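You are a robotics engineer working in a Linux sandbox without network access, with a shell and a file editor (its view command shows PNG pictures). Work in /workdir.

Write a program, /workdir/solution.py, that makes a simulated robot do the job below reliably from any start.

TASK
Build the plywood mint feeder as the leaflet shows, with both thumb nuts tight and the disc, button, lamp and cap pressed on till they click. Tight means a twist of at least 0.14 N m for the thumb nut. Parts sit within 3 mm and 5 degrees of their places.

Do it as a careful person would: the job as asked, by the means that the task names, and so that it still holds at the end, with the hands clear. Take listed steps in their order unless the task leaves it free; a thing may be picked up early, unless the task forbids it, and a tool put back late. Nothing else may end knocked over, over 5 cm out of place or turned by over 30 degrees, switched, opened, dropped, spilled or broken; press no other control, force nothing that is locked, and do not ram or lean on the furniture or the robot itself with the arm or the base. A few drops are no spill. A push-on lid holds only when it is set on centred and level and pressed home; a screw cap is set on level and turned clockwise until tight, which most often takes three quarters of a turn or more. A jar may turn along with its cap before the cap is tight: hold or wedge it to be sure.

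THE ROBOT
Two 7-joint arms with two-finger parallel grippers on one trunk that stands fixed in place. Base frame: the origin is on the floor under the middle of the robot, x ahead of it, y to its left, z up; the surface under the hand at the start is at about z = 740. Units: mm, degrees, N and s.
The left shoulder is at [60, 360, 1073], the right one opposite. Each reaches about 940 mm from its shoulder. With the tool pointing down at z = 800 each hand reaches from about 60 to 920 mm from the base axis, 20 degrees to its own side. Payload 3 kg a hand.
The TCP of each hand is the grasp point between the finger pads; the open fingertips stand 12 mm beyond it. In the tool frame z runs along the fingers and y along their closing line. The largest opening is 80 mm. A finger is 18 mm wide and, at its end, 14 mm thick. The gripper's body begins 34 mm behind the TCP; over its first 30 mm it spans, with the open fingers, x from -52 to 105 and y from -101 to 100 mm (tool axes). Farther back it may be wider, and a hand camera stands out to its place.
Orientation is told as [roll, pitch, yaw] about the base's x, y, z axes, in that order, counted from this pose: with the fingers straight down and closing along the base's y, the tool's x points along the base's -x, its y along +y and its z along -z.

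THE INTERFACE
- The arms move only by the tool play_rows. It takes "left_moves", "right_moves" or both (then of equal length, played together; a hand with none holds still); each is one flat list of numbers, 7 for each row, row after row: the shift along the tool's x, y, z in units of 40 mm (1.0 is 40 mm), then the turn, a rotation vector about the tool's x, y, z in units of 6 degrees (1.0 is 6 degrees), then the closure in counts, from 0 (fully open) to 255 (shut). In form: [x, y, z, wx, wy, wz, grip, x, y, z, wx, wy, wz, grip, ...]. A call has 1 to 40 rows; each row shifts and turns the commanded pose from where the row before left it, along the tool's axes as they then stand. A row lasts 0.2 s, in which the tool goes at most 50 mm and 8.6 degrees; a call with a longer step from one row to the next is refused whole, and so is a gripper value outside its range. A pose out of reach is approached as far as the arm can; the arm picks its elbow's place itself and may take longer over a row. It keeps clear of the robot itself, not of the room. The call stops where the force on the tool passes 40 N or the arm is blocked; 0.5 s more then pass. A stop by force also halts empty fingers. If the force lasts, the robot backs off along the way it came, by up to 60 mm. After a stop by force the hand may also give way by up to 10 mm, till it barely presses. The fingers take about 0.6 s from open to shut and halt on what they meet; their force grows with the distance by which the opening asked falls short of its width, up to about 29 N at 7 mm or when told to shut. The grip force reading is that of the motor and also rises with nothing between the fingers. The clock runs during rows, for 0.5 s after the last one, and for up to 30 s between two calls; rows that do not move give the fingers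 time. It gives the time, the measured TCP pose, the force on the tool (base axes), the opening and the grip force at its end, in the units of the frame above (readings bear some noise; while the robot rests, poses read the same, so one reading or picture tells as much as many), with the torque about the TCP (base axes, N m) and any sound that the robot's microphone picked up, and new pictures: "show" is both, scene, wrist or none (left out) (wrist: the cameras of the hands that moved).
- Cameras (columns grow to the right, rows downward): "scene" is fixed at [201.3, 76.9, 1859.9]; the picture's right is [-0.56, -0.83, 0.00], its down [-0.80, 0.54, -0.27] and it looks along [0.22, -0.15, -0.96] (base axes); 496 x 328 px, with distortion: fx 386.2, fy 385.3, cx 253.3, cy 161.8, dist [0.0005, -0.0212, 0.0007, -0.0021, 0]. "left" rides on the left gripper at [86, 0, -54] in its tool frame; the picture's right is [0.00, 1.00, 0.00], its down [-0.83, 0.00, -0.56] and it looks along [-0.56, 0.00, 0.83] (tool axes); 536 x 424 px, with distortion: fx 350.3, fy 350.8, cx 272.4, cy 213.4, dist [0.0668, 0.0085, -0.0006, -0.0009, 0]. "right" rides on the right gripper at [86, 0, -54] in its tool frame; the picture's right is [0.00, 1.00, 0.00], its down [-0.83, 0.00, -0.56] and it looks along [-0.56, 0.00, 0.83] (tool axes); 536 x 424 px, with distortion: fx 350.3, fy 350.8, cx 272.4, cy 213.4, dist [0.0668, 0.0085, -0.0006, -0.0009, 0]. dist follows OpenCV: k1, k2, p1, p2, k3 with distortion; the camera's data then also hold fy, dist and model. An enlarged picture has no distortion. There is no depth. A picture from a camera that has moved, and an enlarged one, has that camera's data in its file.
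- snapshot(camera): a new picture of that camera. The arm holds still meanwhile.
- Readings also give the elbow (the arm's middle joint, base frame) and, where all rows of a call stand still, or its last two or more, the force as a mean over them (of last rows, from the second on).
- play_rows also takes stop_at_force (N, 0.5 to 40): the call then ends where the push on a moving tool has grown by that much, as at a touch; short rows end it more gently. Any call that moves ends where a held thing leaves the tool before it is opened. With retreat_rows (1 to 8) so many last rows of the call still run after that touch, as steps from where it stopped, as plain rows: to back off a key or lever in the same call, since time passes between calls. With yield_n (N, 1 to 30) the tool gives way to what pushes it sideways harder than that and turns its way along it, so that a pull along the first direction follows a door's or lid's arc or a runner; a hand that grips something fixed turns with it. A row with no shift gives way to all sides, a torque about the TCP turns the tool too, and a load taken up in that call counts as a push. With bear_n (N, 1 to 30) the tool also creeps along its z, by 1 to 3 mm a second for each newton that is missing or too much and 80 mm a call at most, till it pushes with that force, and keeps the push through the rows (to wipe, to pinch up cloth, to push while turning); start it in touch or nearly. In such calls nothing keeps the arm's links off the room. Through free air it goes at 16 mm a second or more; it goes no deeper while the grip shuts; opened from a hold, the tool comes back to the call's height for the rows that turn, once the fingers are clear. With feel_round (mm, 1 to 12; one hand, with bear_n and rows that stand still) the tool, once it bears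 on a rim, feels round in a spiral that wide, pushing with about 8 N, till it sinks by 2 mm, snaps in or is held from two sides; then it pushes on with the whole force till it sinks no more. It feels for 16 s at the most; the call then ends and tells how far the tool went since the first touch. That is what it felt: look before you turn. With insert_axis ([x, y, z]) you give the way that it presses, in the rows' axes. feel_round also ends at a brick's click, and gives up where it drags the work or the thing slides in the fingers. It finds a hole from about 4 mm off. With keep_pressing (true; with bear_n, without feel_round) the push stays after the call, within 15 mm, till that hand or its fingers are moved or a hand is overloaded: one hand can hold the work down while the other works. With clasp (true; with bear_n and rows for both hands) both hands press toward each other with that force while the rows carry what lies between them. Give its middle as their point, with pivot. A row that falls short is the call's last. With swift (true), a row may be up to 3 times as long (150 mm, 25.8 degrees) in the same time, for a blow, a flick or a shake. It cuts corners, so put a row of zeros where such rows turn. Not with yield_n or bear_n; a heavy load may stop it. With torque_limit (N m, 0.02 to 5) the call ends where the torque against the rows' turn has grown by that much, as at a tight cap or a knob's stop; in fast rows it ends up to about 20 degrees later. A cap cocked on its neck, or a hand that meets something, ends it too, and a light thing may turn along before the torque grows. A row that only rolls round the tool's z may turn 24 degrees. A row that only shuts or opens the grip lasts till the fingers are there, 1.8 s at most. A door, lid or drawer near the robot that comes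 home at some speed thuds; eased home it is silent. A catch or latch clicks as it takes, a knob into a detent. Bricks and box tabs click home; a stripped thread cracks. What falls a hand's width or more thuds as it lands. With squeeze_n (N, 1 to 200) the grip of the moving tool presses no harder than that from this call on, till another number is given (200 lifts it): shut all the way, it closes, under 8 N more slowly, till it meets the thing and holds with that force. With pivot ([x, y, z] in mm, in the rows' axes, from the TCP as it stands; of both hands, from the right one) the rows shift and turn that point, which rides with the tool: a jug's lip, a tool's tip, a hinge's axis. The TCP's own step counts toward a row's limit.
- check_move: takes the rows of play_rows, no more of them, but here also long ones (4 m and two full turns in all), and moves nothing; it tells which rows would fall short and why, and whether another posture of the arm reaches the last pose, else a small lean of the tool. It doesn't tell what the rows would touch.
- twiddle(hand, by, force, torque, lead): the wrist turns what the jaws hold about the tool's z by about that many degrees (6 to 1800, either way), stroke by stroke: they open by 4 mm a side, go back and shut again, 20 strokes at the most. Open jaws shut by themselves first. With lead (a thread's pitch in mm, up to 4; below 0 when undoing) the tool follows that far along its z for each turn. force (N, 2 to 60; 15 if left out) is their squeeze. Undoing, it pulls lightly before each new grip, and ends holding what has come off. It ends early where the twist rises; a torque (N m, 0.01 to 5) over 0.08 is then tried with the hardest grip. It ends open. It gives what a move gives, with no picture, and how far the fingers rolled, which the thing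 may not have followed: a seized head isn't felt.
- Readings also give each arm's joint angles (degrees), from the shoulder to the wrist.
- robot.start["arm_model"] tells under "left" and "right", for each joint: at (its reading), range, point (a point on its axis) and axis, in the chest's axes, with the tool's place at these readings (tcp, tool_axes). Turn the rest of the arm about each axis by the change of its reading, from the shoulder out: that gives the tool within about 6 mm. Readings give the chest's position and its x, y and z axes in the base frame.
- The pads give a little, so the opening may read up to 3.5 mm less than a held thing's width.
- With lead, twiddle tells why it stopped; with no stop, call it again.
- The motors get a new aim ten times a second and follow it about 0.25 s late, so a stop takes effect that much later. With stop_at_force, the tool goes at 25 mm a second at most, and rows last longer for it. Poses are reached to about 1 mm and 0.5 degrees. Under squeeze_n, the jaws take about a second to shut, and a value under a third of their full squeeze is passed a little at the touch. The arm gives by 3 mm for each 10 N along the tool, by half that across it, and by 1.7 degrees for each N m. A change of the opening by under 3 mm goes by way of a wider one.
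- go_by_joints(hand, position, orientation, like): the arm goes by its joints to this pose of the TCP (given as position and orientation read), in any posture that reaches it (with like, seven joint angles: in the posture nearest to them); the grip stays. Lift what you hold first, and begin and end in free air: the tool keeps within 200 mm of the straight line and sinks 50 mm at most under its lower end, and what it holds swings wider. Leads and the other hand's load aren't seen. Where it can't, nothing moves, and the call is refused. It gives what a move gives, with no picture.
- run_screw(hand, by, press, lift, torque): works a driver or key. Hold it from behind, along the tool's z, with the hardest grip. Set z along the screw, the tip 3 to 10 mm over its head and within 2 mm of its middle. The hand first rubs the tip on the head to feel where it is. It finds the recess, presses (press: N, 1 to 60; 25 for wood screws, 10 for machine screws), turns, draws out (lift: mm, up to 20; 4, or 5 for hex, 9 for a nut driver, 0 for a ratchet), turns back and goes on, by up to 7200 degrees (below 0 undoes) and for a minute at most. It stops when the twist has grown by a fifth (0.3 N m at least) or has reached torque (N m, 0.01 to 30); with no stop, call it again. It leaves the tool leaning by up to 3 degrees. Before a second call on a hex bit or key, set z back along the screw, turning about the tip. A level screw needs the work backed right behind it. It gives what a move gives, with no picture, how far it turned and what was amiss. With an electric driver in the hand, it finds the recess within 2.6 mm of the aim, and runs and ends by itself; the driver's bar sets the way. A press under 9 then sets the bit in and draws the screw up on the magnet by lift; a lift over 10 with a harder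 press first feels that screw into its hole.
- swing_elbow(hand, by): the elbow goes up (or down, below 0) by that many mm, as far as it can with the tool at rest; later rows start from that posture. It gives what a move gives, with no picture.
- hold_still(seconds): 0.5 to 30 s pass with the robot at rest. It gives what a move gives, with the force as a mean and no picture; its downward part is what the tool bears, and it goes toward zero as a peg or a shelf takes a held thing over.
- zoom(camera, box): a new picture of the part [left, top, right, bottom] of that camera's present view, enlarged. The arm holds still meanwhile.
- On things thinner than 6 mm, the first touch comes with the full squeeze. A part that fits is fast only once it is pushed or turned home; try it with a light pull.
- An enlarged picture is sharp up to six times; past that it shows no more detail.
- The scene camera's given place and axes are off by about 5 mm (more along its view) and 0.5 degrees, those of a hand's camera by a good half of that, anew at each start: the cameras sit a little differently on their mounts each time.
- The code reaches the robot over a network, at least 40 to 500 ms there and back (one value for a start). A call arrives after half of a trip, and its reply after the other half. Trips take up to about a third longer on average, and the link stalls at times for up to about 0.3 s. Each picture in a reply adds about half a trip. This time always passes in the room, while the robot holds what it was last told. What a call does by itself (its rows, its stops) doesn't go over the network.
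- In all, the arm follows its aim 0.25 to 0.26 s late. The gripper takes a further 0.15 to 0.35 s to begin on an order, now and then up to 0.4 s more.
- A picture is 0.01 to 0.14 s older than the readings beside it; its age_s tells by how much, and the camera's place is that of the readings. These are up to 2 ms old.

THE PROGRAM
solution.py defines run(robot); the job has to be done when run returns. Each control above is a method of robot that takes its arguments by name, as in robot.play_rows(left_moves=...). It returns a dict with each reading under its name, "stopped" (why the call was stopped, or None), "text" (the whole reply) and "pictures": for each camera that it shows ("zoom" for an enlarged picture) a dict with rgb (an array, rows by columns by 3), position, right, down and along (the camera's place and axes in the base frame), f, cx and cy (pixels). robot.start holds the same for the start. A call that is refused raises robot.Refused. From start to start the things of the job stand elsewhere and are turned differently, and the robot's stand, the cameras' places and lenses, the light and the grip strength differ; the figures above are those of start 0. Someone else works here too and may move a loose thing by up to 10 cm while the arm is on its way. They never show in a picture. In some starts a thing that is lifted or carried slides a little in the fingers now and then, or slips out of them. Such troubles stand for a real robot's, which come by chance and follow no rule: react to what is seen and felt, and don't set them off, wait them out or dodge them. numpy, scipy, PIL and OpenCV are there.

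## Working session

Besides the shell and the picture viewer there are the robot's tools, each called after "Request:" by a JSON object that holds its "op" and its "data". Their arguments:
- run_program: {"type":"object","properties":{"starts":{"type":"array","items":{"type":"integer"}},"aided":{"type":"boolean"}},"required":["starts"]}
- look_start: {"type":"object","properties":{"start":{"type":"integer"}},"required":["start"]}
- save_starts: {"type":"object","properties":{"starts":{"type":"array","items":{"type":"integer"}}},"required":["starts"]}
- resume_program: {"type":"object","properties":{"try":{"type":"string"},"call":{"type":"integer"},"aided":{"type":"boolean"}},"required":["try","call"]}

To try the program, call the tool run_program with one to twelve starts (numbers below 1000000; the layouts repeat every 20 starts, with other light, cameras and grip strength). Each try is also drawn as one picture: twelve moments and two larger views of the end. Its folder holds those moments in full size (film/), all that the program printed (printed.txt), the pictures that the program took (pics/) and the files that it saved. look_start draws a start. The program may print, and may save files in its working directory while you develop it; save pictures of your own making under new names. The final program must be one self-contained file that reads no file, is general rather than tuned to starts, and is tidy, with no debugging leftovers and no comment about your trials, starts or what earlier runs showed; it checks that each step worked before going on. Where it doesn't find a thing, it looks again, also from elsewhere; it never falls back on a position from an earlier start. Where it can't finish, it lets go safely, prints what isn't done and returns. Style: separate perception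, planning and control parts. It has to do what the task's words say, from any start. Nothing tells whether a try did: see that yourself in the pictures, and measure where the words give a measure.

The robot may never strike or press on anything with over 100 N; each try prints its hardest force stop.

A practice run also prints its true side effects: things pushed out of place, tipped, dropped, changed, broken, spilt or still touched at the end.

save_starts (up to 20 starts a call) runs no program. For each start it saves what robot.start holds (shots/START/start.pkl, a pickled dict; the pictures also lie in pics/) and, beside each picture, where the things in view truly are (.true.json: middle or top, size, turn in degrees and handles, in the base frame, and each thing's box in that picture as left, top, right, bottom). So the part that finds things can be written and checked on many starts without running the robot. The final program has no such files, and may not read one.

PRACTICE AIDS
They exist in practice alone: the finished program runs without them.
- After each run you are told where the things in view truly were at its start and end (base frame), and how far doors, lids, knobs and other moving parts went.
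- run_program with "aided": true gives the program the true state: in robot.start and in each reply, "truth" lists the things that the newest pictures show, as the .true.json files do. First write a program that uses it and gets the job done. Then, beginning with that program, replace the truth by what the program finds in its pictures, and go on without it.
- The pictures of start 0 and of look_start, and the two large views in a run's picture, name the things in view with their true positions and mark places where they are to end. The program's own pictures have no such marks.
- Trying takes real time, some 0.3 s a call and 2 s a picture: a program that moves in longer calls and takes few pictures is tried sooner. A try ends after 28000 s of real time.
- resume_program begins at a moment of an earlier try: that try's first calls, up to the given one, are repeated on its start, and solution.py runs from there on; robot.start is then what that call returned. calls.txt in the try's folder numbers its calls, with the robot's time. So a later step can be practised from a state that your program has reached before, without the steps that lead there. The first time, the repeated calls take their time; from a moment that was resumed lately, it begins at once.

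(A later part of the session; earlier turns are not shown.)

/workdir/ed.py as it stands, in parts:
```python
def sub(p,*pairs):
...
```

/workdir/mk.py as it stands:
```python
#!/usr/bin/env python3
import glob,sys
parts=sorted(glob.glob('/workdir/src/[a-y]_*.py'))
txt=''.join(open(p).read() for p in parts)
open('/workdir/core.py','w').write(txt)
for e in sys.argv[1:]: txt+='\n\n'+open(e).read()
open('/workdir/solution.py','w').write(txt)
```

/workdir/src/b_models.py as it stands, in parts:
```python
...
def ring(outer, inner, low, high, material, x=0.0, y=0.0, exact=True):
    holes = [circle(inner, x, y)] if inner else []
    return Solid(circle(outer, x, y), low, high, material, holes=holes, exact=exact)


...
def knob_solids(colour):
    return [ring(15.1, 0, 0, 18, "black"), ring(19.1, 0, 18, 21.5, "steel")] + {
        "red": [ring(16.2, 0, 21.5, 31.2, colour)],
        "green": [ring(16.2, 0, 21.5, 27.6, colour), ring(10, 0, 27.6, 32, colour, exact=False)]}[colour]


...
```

```bash
cd /workdir && cat src/h_*.py; cat dev.py; cat ms.py
```

```text
# ======================================================================================
# The job
# ======================================================================================

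TABLE_ABOUT = 740.0


class Failure(Exception):
    """The job cannot be taken any further."""


class Builder:
    """Takes the steps of the leaflet, and takes up afresh any that goes wrong."""

    def __init__(self, robot):
        readings = dict(robot.start)
        self.hands = {side: Hand(robot, side, readings) for side in SIGN}
        self.scene = None
        self.spoilt = []
        self.within_reach = set()

    # Getting about

    @property
    def table(self):
        return self.scene.table.height if self.scene else TABLE_ABOUT

    def roof(self):
        held = [hand.load.part for hand in self.hands.values() if hand.load]
        return Roof(self.scene.without(*held) if self.scene else [], self.table)

    def park(self, *hands):
        for hand in hands:
            if SIGN[hand.side] * hand.tool[1, 3] < 600 or hand.tool[2, 3] < self.table + 250:
                hand.fly(parking(hand.side, self.table), self.roof())

    def give_way_to(self, hand):
        self.park(*(other for other in self.hands.values() if other is not hand))

    def fly(self, hand, goal):
        self.give_way_to(hand)
        hand.fly(goal, self.roof())

    # Looking

    def sweep(self, close=False):
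        hands = list(self.hands.values())
        return [view for goals in sweep_poses(self.table, close) for view in look_together(hands, goals, self.roof())]

    def closer(self, point, distance=230, hand=None):
        """A view of a point from above, in a list that is empty if no hand can give one."""
        def effort(choice):
            hand, tool = choice
            return norm(untwist(inv(hand.tool) @ tool) * [1, 1, 1, 5, 5, 5]) + 600 * posture(tool, hand.side)[2]

        roof = self.roof()
        choices = [(hand, tool) for hand in ([hand] if hand else self.hands.values())
                   for tool in viewpoints(point, distance, hand.side, hand.camera.mount, roof)]
        if not choices:
            return []
        hand, tool = min(choices, key=effort)
        self.fly(hand, tool)
        return [hand.look()]

    def views_round(self, thing, hand):
        """Views of a thing with the wrist turned in four ways, from two distances."""
        views = []
        for share, distance, lean in (0.1, 300, 20), (0.4, 220, 5), (0.65, 300, 10), (0.9, 220, 20):
            tools = viewpoints(thing.middle, distance, hand.side, hand.camera.mount, self.roof(), lean)
            if tools:
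                share = 1 - share if hand.side == "left" else share
                self.fly(hand, tools[int(share * len(tools))])
                views.append(hand.look())
        return views

    def get_bearings(self):
        """Surveys the table, calibrates the cameras on the base and the deck, and finds all the parts."""
        views = self.sweep()
        for hand in self.hands.values():
            balance(hand.camera, [view for view in views if view.camera is hand.camera])
        self.scene = Scene(Table(views, self.table))
        self.scene.sketch(views)
        base = self.scene.fitted("base")
        if not base:
            raise Failure("the base is not to be seen")
        close = [view for hand in self.hands.values() for view in self.views_round(base, hand)]
        calibrate([(thing, view) for thing in (base, *self.scene.of("deck")) for view in views + close
                   if view.inside(view.project(thing.middle), 40)], self.scene.things)
        self.scene = Scene(Table(views, base.T[2, 3]))
        self.scene.take_stock(views + close[1::4], self.closer)
        if not self.scene.fitted("base"):
            raise Failure("the base is not to be seen")

    def survey(self, kind):
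        """Looks over the whole table again, from nearer by if a part of this kind stays missing."""
        for close in (False, True):
            if kind in self.scene.missing():
                self.find_feeder()
                self.park(*self.hands.values())
                self.scene.take_stock(self.sweep(close), self.closer)

    def find_feeder(self, hand=None):
        for distance in (330, 430):
            if self.scene.seek_feeder(self.closer(self.scene.reference.middle, distance, hand)):
                return
        raise Failure("the feeder is not to be seen")

    def seek(self, part, hand=None):
        """Looks round the place where a part was; forgets it if it is not there."""
        if not any(self.scene.sight(part, view, 170) for view in self.closer(part.middle, 330, hand)):
            self.scene.things.remove(part)

    # Handling

    def feasible(self, ways):
        """The best of some transfers that the arm can follow; those like earlier mishaps come last."""
        for _ in range(6 if ways else 0):
            way = min(ways[:400], key=lambda way: way.cost + 4 * sum(map(way.resembles, self.spoilt)))
            hand = self.hands[way.side]
            self.give_way_to(hand)
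            if hand.can_follow(rehearsal(hand.aim, way, self.roof())):
                return way
            self.spoilt.append(way)
        return None

    def take(self, way):
        hand, part = self.hands[way.side], way.part
        self.fly(hand, shifted(way.taken, HOVER * UP))
        if not self.scene.sight(part, hand.look(), 110):
            self.seek(part, hand)
            raise Setback(f"the {part.kind} is not where it was")
        off = untwist(inv(way.taken) @ part.T @ way.grip.T)
        if norm(off[:3]) > 4 or norm(off[3:]) > 6:
            raise Setback(f"the {part.kind} does not lie as it was first seen")
        self.spoilt.append(way)
        hand.grasp(part, way.grip, way.gap)
        return hand

    def hover(self, hand, goal, entry, doubtful=False):
        """Holds the load above a goal and measures how it sits in the hand."""
        load = hand.load
        self.fly(hand, shifted(goal @ inv(load.T), max(55, entry + 20) * UP))
        view = hand.look(apply(hand.tool, load.cloud))
        if self.scene.sight_held(load.part, view, doubtful) < PLAUSIBLE:
            raise Setback(f"the {load.part.kind} does not show in the hand as it should")
        load.T = inv(view.tool) @ load.part.T

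    def set_down(self, hand, goal):
        part = hand.load.part
        self.hover(hand, goal, 0)
        hand.insert(goal, 12, (6,))
        hand.release()
        part.T = goal

    def relocate(self, way):
        self.set_down(self.take(way), way.goal)
        way.part.T = pose(*way.goal[:2, 3], self.table, yaw_of(way.goal))
        self.spoilt.remove(way)

    def seat(self, hand, step, turn):
        """Puts the load in its place on the feeder."""
        scene = self.scene
        for attempt in range(4):
            self.hover(hand, scene.goal(step, turn), step.entry, attempt > 0)
            if not scene.sight_feeder(hand.look(), SURE):
                self.find_feeder(hand)
                self.hover(hand, scene.goal(step, turn), step.entry)
                scene.sight_feeder(hand.look(), PLAUSIBLE)
            goal = shifted(scene.goal(step, turn), THREAD * UP * (step.end == "screw"))
            if hand.insert(goal, step.entry - THREAD * (step.end == "screw"), step.pushes, step.end == "click"):
                return
            hand.rise(step.entry + 5, stop_at_force=12)
        raise Setback(f"the {step.kind} does not go home")

    def assemble(self, way, step):
        scene, part = self.scene, way.part
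        turn = yaw_of(inv(scene.goal(step)) @ way.goal)
        hand = self.take(way)
        self.seat(hand, step, turn)
        part.T = scene.goal(step, turn)
        scene.seats[part] = step.seat @ pose(yaw=turn)
        if step.end == "screw" and not hand.screw(part.T):
            raise Failure("a thumb nut does not come tight")
        hand.release()
        if not self.in_place(part, hand.look()) and not any(self.in_place(part, view)
                                                            for view in self.closer(part.middle, 200, hand)):
            if step.end == "rest":
                del scene.seats[part]
                self.seek(part, hand)
                raise Setback(f"the {part.kind} does not show in its place")
            print(f"The {part.kind} went home by sound and touch, but does not show clearly in its place.")
        self.spoilt.clear()

    def in_place(self, part, view):
        self.scene.sight_feeder(view, SURE)
        return self.scene.sight_fitted(part, view)

    def let_go(self, hand):
        """Frees a hand: a loose part goes back to where it came from, or else down onto what is below."""
        load = hand.load
        if load and not hand.holding:
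            hand.load = None
            self.scene.seats.pop(load.part, None)
            self.scene.things.remove(load.part)
            self.survey(load.part.kind)
        elif load and load.part in self.scene.seats:
            hand.release()
        elif load:
            try:
                self.set_down(hand, load.origin)
            except Setback:
                if hand.load and hand.holding:
                    hand.rise(self.table - hand.tool[2, 3], stop_at_force=4)
                hand.release()
                self.seek(load.part, hand)
        elif hand.closure:
            hand.release()

    # Choosing what to do

    def look_ahead(self, step):
        """Moves any part that the growing feeder would put out of the hand's reach."""
        for later in {later.kind: later for later in STEPS[STEPS.index(step) + 1:]}.values():
            for part in set(self.scene.loose(later.kind)) - self.within_reach:
                room = room_later(self.scene, part, later)
                ways = relocations(self.scene, part, later, self.scene.things) if room < AMPLE else []
                way = self.feasible([way for way in ways if way.room > room + 0.5])
                if way:
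                    self.relocate(way)
                if room >= AMPLE:
                    self.within_reach.add(part)

    def make_way(self, parts, step):
        """Stands a part up, or moves what is in its way, or moves it to where another grip is possible."""
        scene = self.scene
        for part in parts:
            others = [] if not part.upright and relocations(scene, part, step, scene.things) else blockers(scene, part, step)
            for moved in (*others, part):
                due = step if moved is part else next(later for later in STEPS if later.kind == moved.kind)
                way = self.feasible(relocations(scene, moved, due, scene.things))
                if way:
                    return self.relocate(way)
        raise Failure(f"no grip brings the {step.kind} to its place")

    def attempt(self, step):
        """Takes one step, or one move towards it; tells whether the step is done."""
        scene = self.scene
        self.look_ahead(step)
        if not scene.loose(step.kind):
            self.survey(step.kind)
        parts = scene.loose(step.kind)
        if not parts:
            raise Failure(f"the {step.kind} is not to be found")
        ways = [way for part in parts for way in seatings(scene, part, step, scene.things)]
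        way = self.feasible(sorted(ways, key=lambda way: way.cost))
        if way:
            self.assemble(way, step)
        else:
            self.make_way(parts, step)
        return way is not None

    def carry_out(self, step):
        for _ in range(10):
            try:
                for hand in self.hands.values():
                    self.let_go(hand) if hand.load else None
                if self.attempt(step):
                    return
            except Setback as setback:
                print(f"Taking up the {step.kind} again: {setback}.")
                for hand in self.hands.values():
                    if not hand.load and hand.closure:
                        hand.release()
        raise Failure(f"the {step.kind} could not be fitted")

    def withdraw(self):
        for hand in self.hands.values():
            try:
                self.let_go(hand)
                self.park(hand)
            except (Setback, Failure) as trouble:
                print(f"While withdrawing: {trouble}.")


def run(robot):
    builder = Builder(robot)
    left = list(STEPS)
    try:
        builder.get_bearings()
        while left:
            builder.carry_out(left[0])
            left.pop(0)
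        print("The feeder is built.")
    except (Failure, Setback, robot.Refused) as trouble:
        print(f"Stopped: {trouble}.  Not done: {', '.join(step.kind for step in left)}.")
    builder.withdraw()
# ---- development wrapper ----
import sys,os,time,pickle,traceback
np.set_printoptions(precision=2,suppress=True,linewidth=250)
_NAMES={'feeder base':'base','side wall':'wall','cross brace':'brace','servo plate':'plate','controller board':'board','block battery':'battery','catch dish':'dish','hopper bridge':'bridge','feeder deck':'deck','servo':'servo','spacer':'spacer','hopper tube':'tube','start button':'button','pilot lamp':'lamp','thumb nut':'nut','pocket disc':'disc','hopper cap':'cap','leaflet':'leaflet'}
class _D: n=0;depth=0;f=None;B=None;truth=[];t0=time.time();k=0;clock=0;cpu=0
def _log(*a):
    print('  '*_D.depth+' '.join(str(x) for x in a),file=_D.f,flush=True)
def _p(T): return '(%.1f %.1f %.1f y%.1f t%.1f)'%(*T[:3,3],yaw_of(T),tilt_of(T))
def _s(x):
    if isinstance(x,Thing): return x.kind+_p(x.T)
    if isinstance(x,Step): return 'step:'+x.kind
    if isinstance(x,Transfer): return 'way[%s %s w%.0f gap%.0f room%.1f c%.1f lean%.0f %s]'%(x.part.kind,x.side,x.grip.width,x.gap,x.room,x.cost,180-tilt_of(x.taken),_p(x.goal) if x.goal is not None else '')
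    if isinstance(x,Hand): return x.side
    if isinstance(x,View): return 'view%d'%getattr(x,'k',-1)
    if isinstance(x,np.ndarray): return _p(x) if x.shape==(4,4) else str(x) if x.size<7 else 'arr'
    if isinstance(x,(list,tuple)): return '[%d]'%len(x) if len(x)>2 or (x and not isinstance(x[0],(Transfer,View))) else '['+','.join(map(_s,x))+']'
    if isinstance(x,(float,np.floating)): return '%.2f'%x
    if isinstance(x,(int,str,bool,np.bool_)) or x is None: return str(x)
    return type(x).__name__
def _true(t):
    c=[(norm(np.array(o['centre'])-t.middle),o) for o in _D.truth if _NAMES.get(o['name'])==t.kind and 'centre' in o]
    if not c: return ''
    d,o=min(c,key=lambda a:a[0]);return 'belief-truth %s yaw %.1f'%(t.middle-o['centre'],wrap(yaw_of(t.T)-o.get('yaw',0),180))
class _Spy:
    def __init__(s,r): s.r=r;s.start=r.start;s.Refused=r.Refused
    def __getattr__(s,k):
        f=getattr(s.r,k)
        def g(**a):
            _D.n+=1;r=f(**a)
            if r.get('truth'): _D.truth=r['truth']
            _D.clock=r.get('clock',_D.clock)
            x=[l for l in r.get('text','').split('\n') if l and not l.startswith(('clock','left_','right_','chest','stops so far','left joints','right joints','stopped in row'))]
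            if k in('zoom','snapshot') or 'every row is in reach' in r.get('text',''): return r
            o={q:v for q,v in a.items() if not q.endswith('_moves')};t=''
            for side in SIGN:
                if side+'_position' in r and (side+'_moves' in a or a.get('hand')==side):
                    t+=' %s%d %s F%s M%s w%.1f j7 %.0f'%(side[0].upper(),len(a.get(side+'_moves',[]))//7,np.array(r[side+'_position']),np.array(r[side+'_contact_force']),np.array(r[side+'_moment']),r[side+'_width'],r[side+'_joint angles'][6])
            st=r.get('stopped') or ''
            _log('#%d %.0fs %s'%(_D.n,_D.clock,k.replace('play_rows','')),t,o or '','TOUCH' if 'asked' in st else ('STOP '+st[:160]) if st else '',r.get('heard',''),' | '.join(l for l in x if 'truth' not in l and not l.startswith('stopped'))[:260])
            return r
        return g
def _trace(c,name,after=None):
    f=getattr(c,name) if c else globals()[name]
    def g(*a,**k):
        t=time.process_time();n=_D.n
        head='%s(%s)'%(name,', '.join([_s(x) for x in a[1 if c else 0:]]+[_s(x) for x in k.values()]))
        if after is None: _log('>',head)
        _D.depth+=1
        try: r=f(*a,**k)
        except Exception as e: _D.depth-=1;_log('!',name,type(e).__name__,e);raise
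        _D.depth-=1
        if after: _log('=',head,'->',_s(r),after(a,r),'cpu%.1f'%(time.process_time()-t))
        elif r is not None and not isinstance(r,Hand): _log('<',name,_s(r))
        return r
    setattr(c,name,g) if c else globals().__setitem__(name,g)
for _n in 'get_bearings survey find_feeder seek take set_down relocate seat let_go make_way carry_out withdraw closer'.split(): _trace(Builder,_n)
for _n in 'grasp insert screw release'.split(): _trace(Hand,_n)
for _n in 'sight sight_held sight_fitted'.split(): _trace(Scene,_n,lambda a,r:_p(a[1].T)+' '+_true(a[1]))
for _n in 'sight_feeder seek_feeder'.split(): _trace(Scene,_n,lambda a,r:_s(a[0].reference)+' '+_true(a[0].reference))
for _n in 'take_stock sketch'.split(): _trace(Scene,_n,lambda a,r:''.join('\n      %s %s'%(_s(t),_true(t)) for t in a[0].things)+'\n missing %s'%a[0].missing())
_trace(None,'find',lambda a,r:'%s match %.2f'%(_s(r.thing),r.match))
_trace(None,'calibrate',lambda a,r:str([h.camera.error for h in _D.B.hands.values()]))
for _n in 'relocations blockers'.split(): _trace(None,_n,lambda a,r:'')
_follow=Hand.follow
def _f(h,rows,stopped):
    A=h.aim
    for r in rows: A=A@twist(r[:6]*ROW)
    _D.inn.append((h.side,len(rows),bool(stopped),A,h.tool,h.doubt));_follow(h,rows,stopped)
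_D.inn=[];Hand.follow=_f
_ins=Hand.insert
def _in(h,seat,*a):
    _log('tool goal',(seat@inv(h.load.T))[:3,3]-h.bias);return _ins(h,seat,*a)
Hand.insert=_in
_view=Hand.view
def _v(h,picture):
    v=_view(h,picture);_D.k+=1;v.k=_D.k;sc=_D.B.scene
    pic=dict(picture);pic['rgb']=cv2.imencode('.png',np.asarray(picture['rgb']))[1]
    pickle.dump(dict(pic=pic,side=h.side,width=h.width,cam={s:dict(vars(o.camera),lens=None) for s,o in _D.B.hands.items()},things=[(t.kind,t.T,t in sc.seats) for t in sc.things] if sc else [],table=_D.B.table,truth=_D.truth,call=_D.n),open('v%03d.pkl'%_D.k,'wb'))
    return v
Hand.view=_v
_init=Builder.__init__
def _i(b,r): _init(b,r);_D.B=b
Builder.__init__=_i
_run=run
def run(robot):
    _D.f=open('log.txt','w');cv2.setNumThreads(1)
    try: _run(_Spy(robot))
    except Exception: traceback.print_exc(file=_D.f);_D.f.flush();print(traceback.format_exc()[-700:])
    pickle.dump(_D.inn,open('inn.pkl','wb'))
    print('calls',_D.n,'clock %.0f real %.0f cpu %.0f'%(_D.clock,time.time()-_D.t0,time.process_time()))
# joint measurement of a kind's dimensions: ms.py kind runs...
from vw import *
import re
def collect(kind,runs):
    out=[]
    for r in runs:
        L=open(folder(r)+'/log.txt').read()
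        for m in re.finditer(r'= (sight|sight_held|sight_fitted)\(%s\((\S+) (\S+) (\S+) y(\S+) t(\S+)\), view(\d+), *(\w*)|= (sight_fitted)\(%s\((\S+) (\S+) (\S+) y(\S+) t(\S+)\), view(\d+)'%(kind,kind),L):
            g=[x for x in m.groups() if x is not None]
            if g[0]=='sight' and g[7]!='110' or g[0]=='sight_held' and g[7]!='False': continue
            v,W=lv(r,int(g[6]));p=np.array(g[1:4],float);t=min([t for t in W if t.kind==kind],key=lambda t:norm(t.T[:3,3]-p))
            if g[0]!='sight_held':
                if g[0]=='sight':
                    if t.T[2,2]<.9: continue
                else: t.T=pose(*p,float(g[4]))
            out.append((g[0],v,t,[o for o in W if o is not t],r,int(g[6])))
    return out
SP={'sight':(1.5,1.5,.3,0,0,2),'sight_fitted':(.7,.7,.4,.3,.3,1),'sight_held':(.8,.3,.8,.3,.7,.5)}
def measure(kind,S,rounds=3):
    for it in range(rounds):
        sol=SOLIDS[kind];P=len(sol)*8;A=np.eye(P)*.5;b=np.zeros(P);qs=[]
        for mode,v,t0,oth,*_ in S:
            t=Thing(kind,t0.T);about=v.tool if mode=='sight_held' else frame(t.T[:3,3],np.eye(3));sp=np.maximum(SP[mode],1e-3)
            qs.append(fit(t,[v],oth,sp,about));e=Edges(v,t,oth,1.2)
            if len(e.points)<5: continue
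            seen,clear=e.nearest(np.zeros(len(e.points)),np.maximum(.8*e.scale,2));p=e.points;J=np.zeros((len(p),P))
            def d(dv): return ((v.project(apply(t.T,p+.01*dv))-e.pixels)*e.across).sum(1)*100
            for k,s in enumerate(sol):
                if not s.exact: continue
                q=apply(inv(s.at),p);R=s.at[:3,:3].T
                off=q[:,None,:2]-s.start;al=np.clip((off*s.along).sum(2),0,s.length);dist=norm(off-al[...,None]*s.along,axis=2);w=dist.argmin(1)
                on=(dist.min(1)<1e-3)&(q[:,2]>s.low-1e-3)&(q[:,2]<s.high+1e-3);n=np.c_[s.normal[w],np.zeros(len(p))];outer=w<len(s.loops[0]);rnd=not s.crease.any() and abs(np.ptp(s.bounds,axis=0)[0]/np.ptp(s.bounds,axis=0)[1]-1)<.05
                J[:,8*k]=d(np.tile(UP,(len(p),1))@R)*on*(abs(q[:,2]-s.low)<1e-3);J[:,8*k+1]=d(np.tile(UP,(len(p),1))@R)*on*(abs(q[:,2]-s.high)<1e-3)
                J[:,8*k+3]=d(-n@R/2)*on*~outer
                if rnd: J[:,8*k+2]=d(n@R/2)*on*outer
                else:
                    for j in range(4): ax=j//2;J[:,8*k+4+j]=d(np.tile(np.eye(3)[ax],(len(p),1))@R)*on*outer*(abs(q[:,ax]-s.bounds[j%2,ax])<1e-3)
            K=np.stack([e.offsets(about@twist(.01*dd)@inv(about)@t.T)*100 for dd in np.eye(6)],1);x0=untwist(inv(about)@t.T@inv(t0.T)@about)
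            F=np.c_[J,K];x=np.zeros(P+6);noise=np.maximum(.1*e.scale,.4)
            for _ in range(4):
                w=e.weight*clear/(noise**2+(seen-F@x)**2)*min(.3,60/len(p));H=F.T@(F*w[:,None]);g=F.T@(w*seen);H[P:,P:]+=np.diag(sp**-2.);g[P:]-=x0/sp**2
                x=np.linalg.solve(H+np.diag(np.r_[np.ones(P)*2,np.zeros(6)]),g)
            Hi=np.linalg.inv(H[P:,P:]);A+=H[:P,:P]-H[:P,P:]@Hi@H[P:,:P];b+=g[:P]-H[:P,P:]@Hi@g[P:]
        x=np.linalg.solve(A,b);sd=np.sqrt(np.diag(np.linalg.inv(A)))
        print(kind,'q',' '.join('%s %.2f'%(m,np.mean([q for q,s in zip(qs,S) if s[0]==m] or [0])) for m in SP))
        for k,s in enumerate(sol):
            cur=[s.low,s.high,np.ptp(s.bounds,axis=0)[0],np.ptp(s.loops[1],axis=0)[0] if len(s.loops)>1 else 0,*s.bounds[:,0],*s.bounds[:,1]]
            if s.exact: print('  ',k,s.face,'  '.join('%s %.1f%+.2f'%(n,c,x[8*k+j]) for j,(n,c) in enumerate(zip('low high D d x0 x1 y0 y1'.split(),cur)) if sd[8*k+j]<.6))
        return
if __name__=='__main__':
    for kind in sys.argv[1].split(','): measure(kind,collect(kind,sys.argv[2:]))
```

```bash
cd /workdir && cat ed.py && python3 - <<'E'
from ed import sub
sub('b', ('def knob_solids(colour):','def riser_solids'), '''def knob_solids(colour):
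    return [ring(16, 0, 0, 18, "black"), ring(20, 0, 18, 20.8, "steel")] + {
        "red": [ring(16, 0, 20.8, 31.2, colour)],
        "green": [ring(16, 0, 20.8, 27.5, colour), ring(10, 0, 27.5, 32, colour, exact=False)]}[colour]


''')
E
sed -n '/def knob_solids/,/def riser/p' src/b_models.py; python3 mk.py dev.py; timeout 550 python3 ms.py button,lamp 20_40 20_43 20_47 20_50
```

```text
def sub(p,*pairs):
    p='/workdir/src/'+{'a':'a_geometry','b':'b_models','c':'c_perception','d':'d_search','e':'e_scene','f':'f_planning','g':'g_control','h':'h_task'}[p]+'.py' if len(p)==1 else p
    s=open(p).read()
    for a,b in zip(pairs[::2],pairs[1::2]):
        if isinstance(a,tuple):
            assert s.count(a[0])==1,(p,a,s.count(a[0]));i=s.index(a[0]);j=s.index(a[1],i) if a[1] else len(s);s=s[:i]+b+s[j:]
        else: assert s.count(a)==1,(p,a,s.count(a));s=s.replace(a,b)
    open(p,'w').write(s)
def knob_solids(colour):
    return [ring(16, 0, 0, 18, "black"), ring(20, 0, 18, 20.8, "steel")] + {
        "red": [ring(16, 0, 20.8, 31.2, colour)],
        "green": [ring(16, 0, 20.8, 27.5, colour), ring(10, 0, 27.5, 32, colour, exact=False)]}[colour]


def riser_solids(spacing, length, height):
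button q sight 0.66 sight_fitted 0.79 sight_held 0.73
   0 black low 0.0+1.38  D 16.0-0.47
   1 steel low 18.0-0.01  high 20.8+0.14  D 20.1-0.54
   2 red low 20.8-0.04  high 31.2-0.08  D 16.0-0.21
lamp q sight 0.77 sight_fitted 0.82 sight_held 0.82
   0 black low 0.0+0.82  D 16.0-0.47
   1 steel low 18.0-0.23  high 20.8+0.18  D 20.1-0.44
   2 green low 20.8-0.11  high 27.5-0.06  D 16.0-0.16
```

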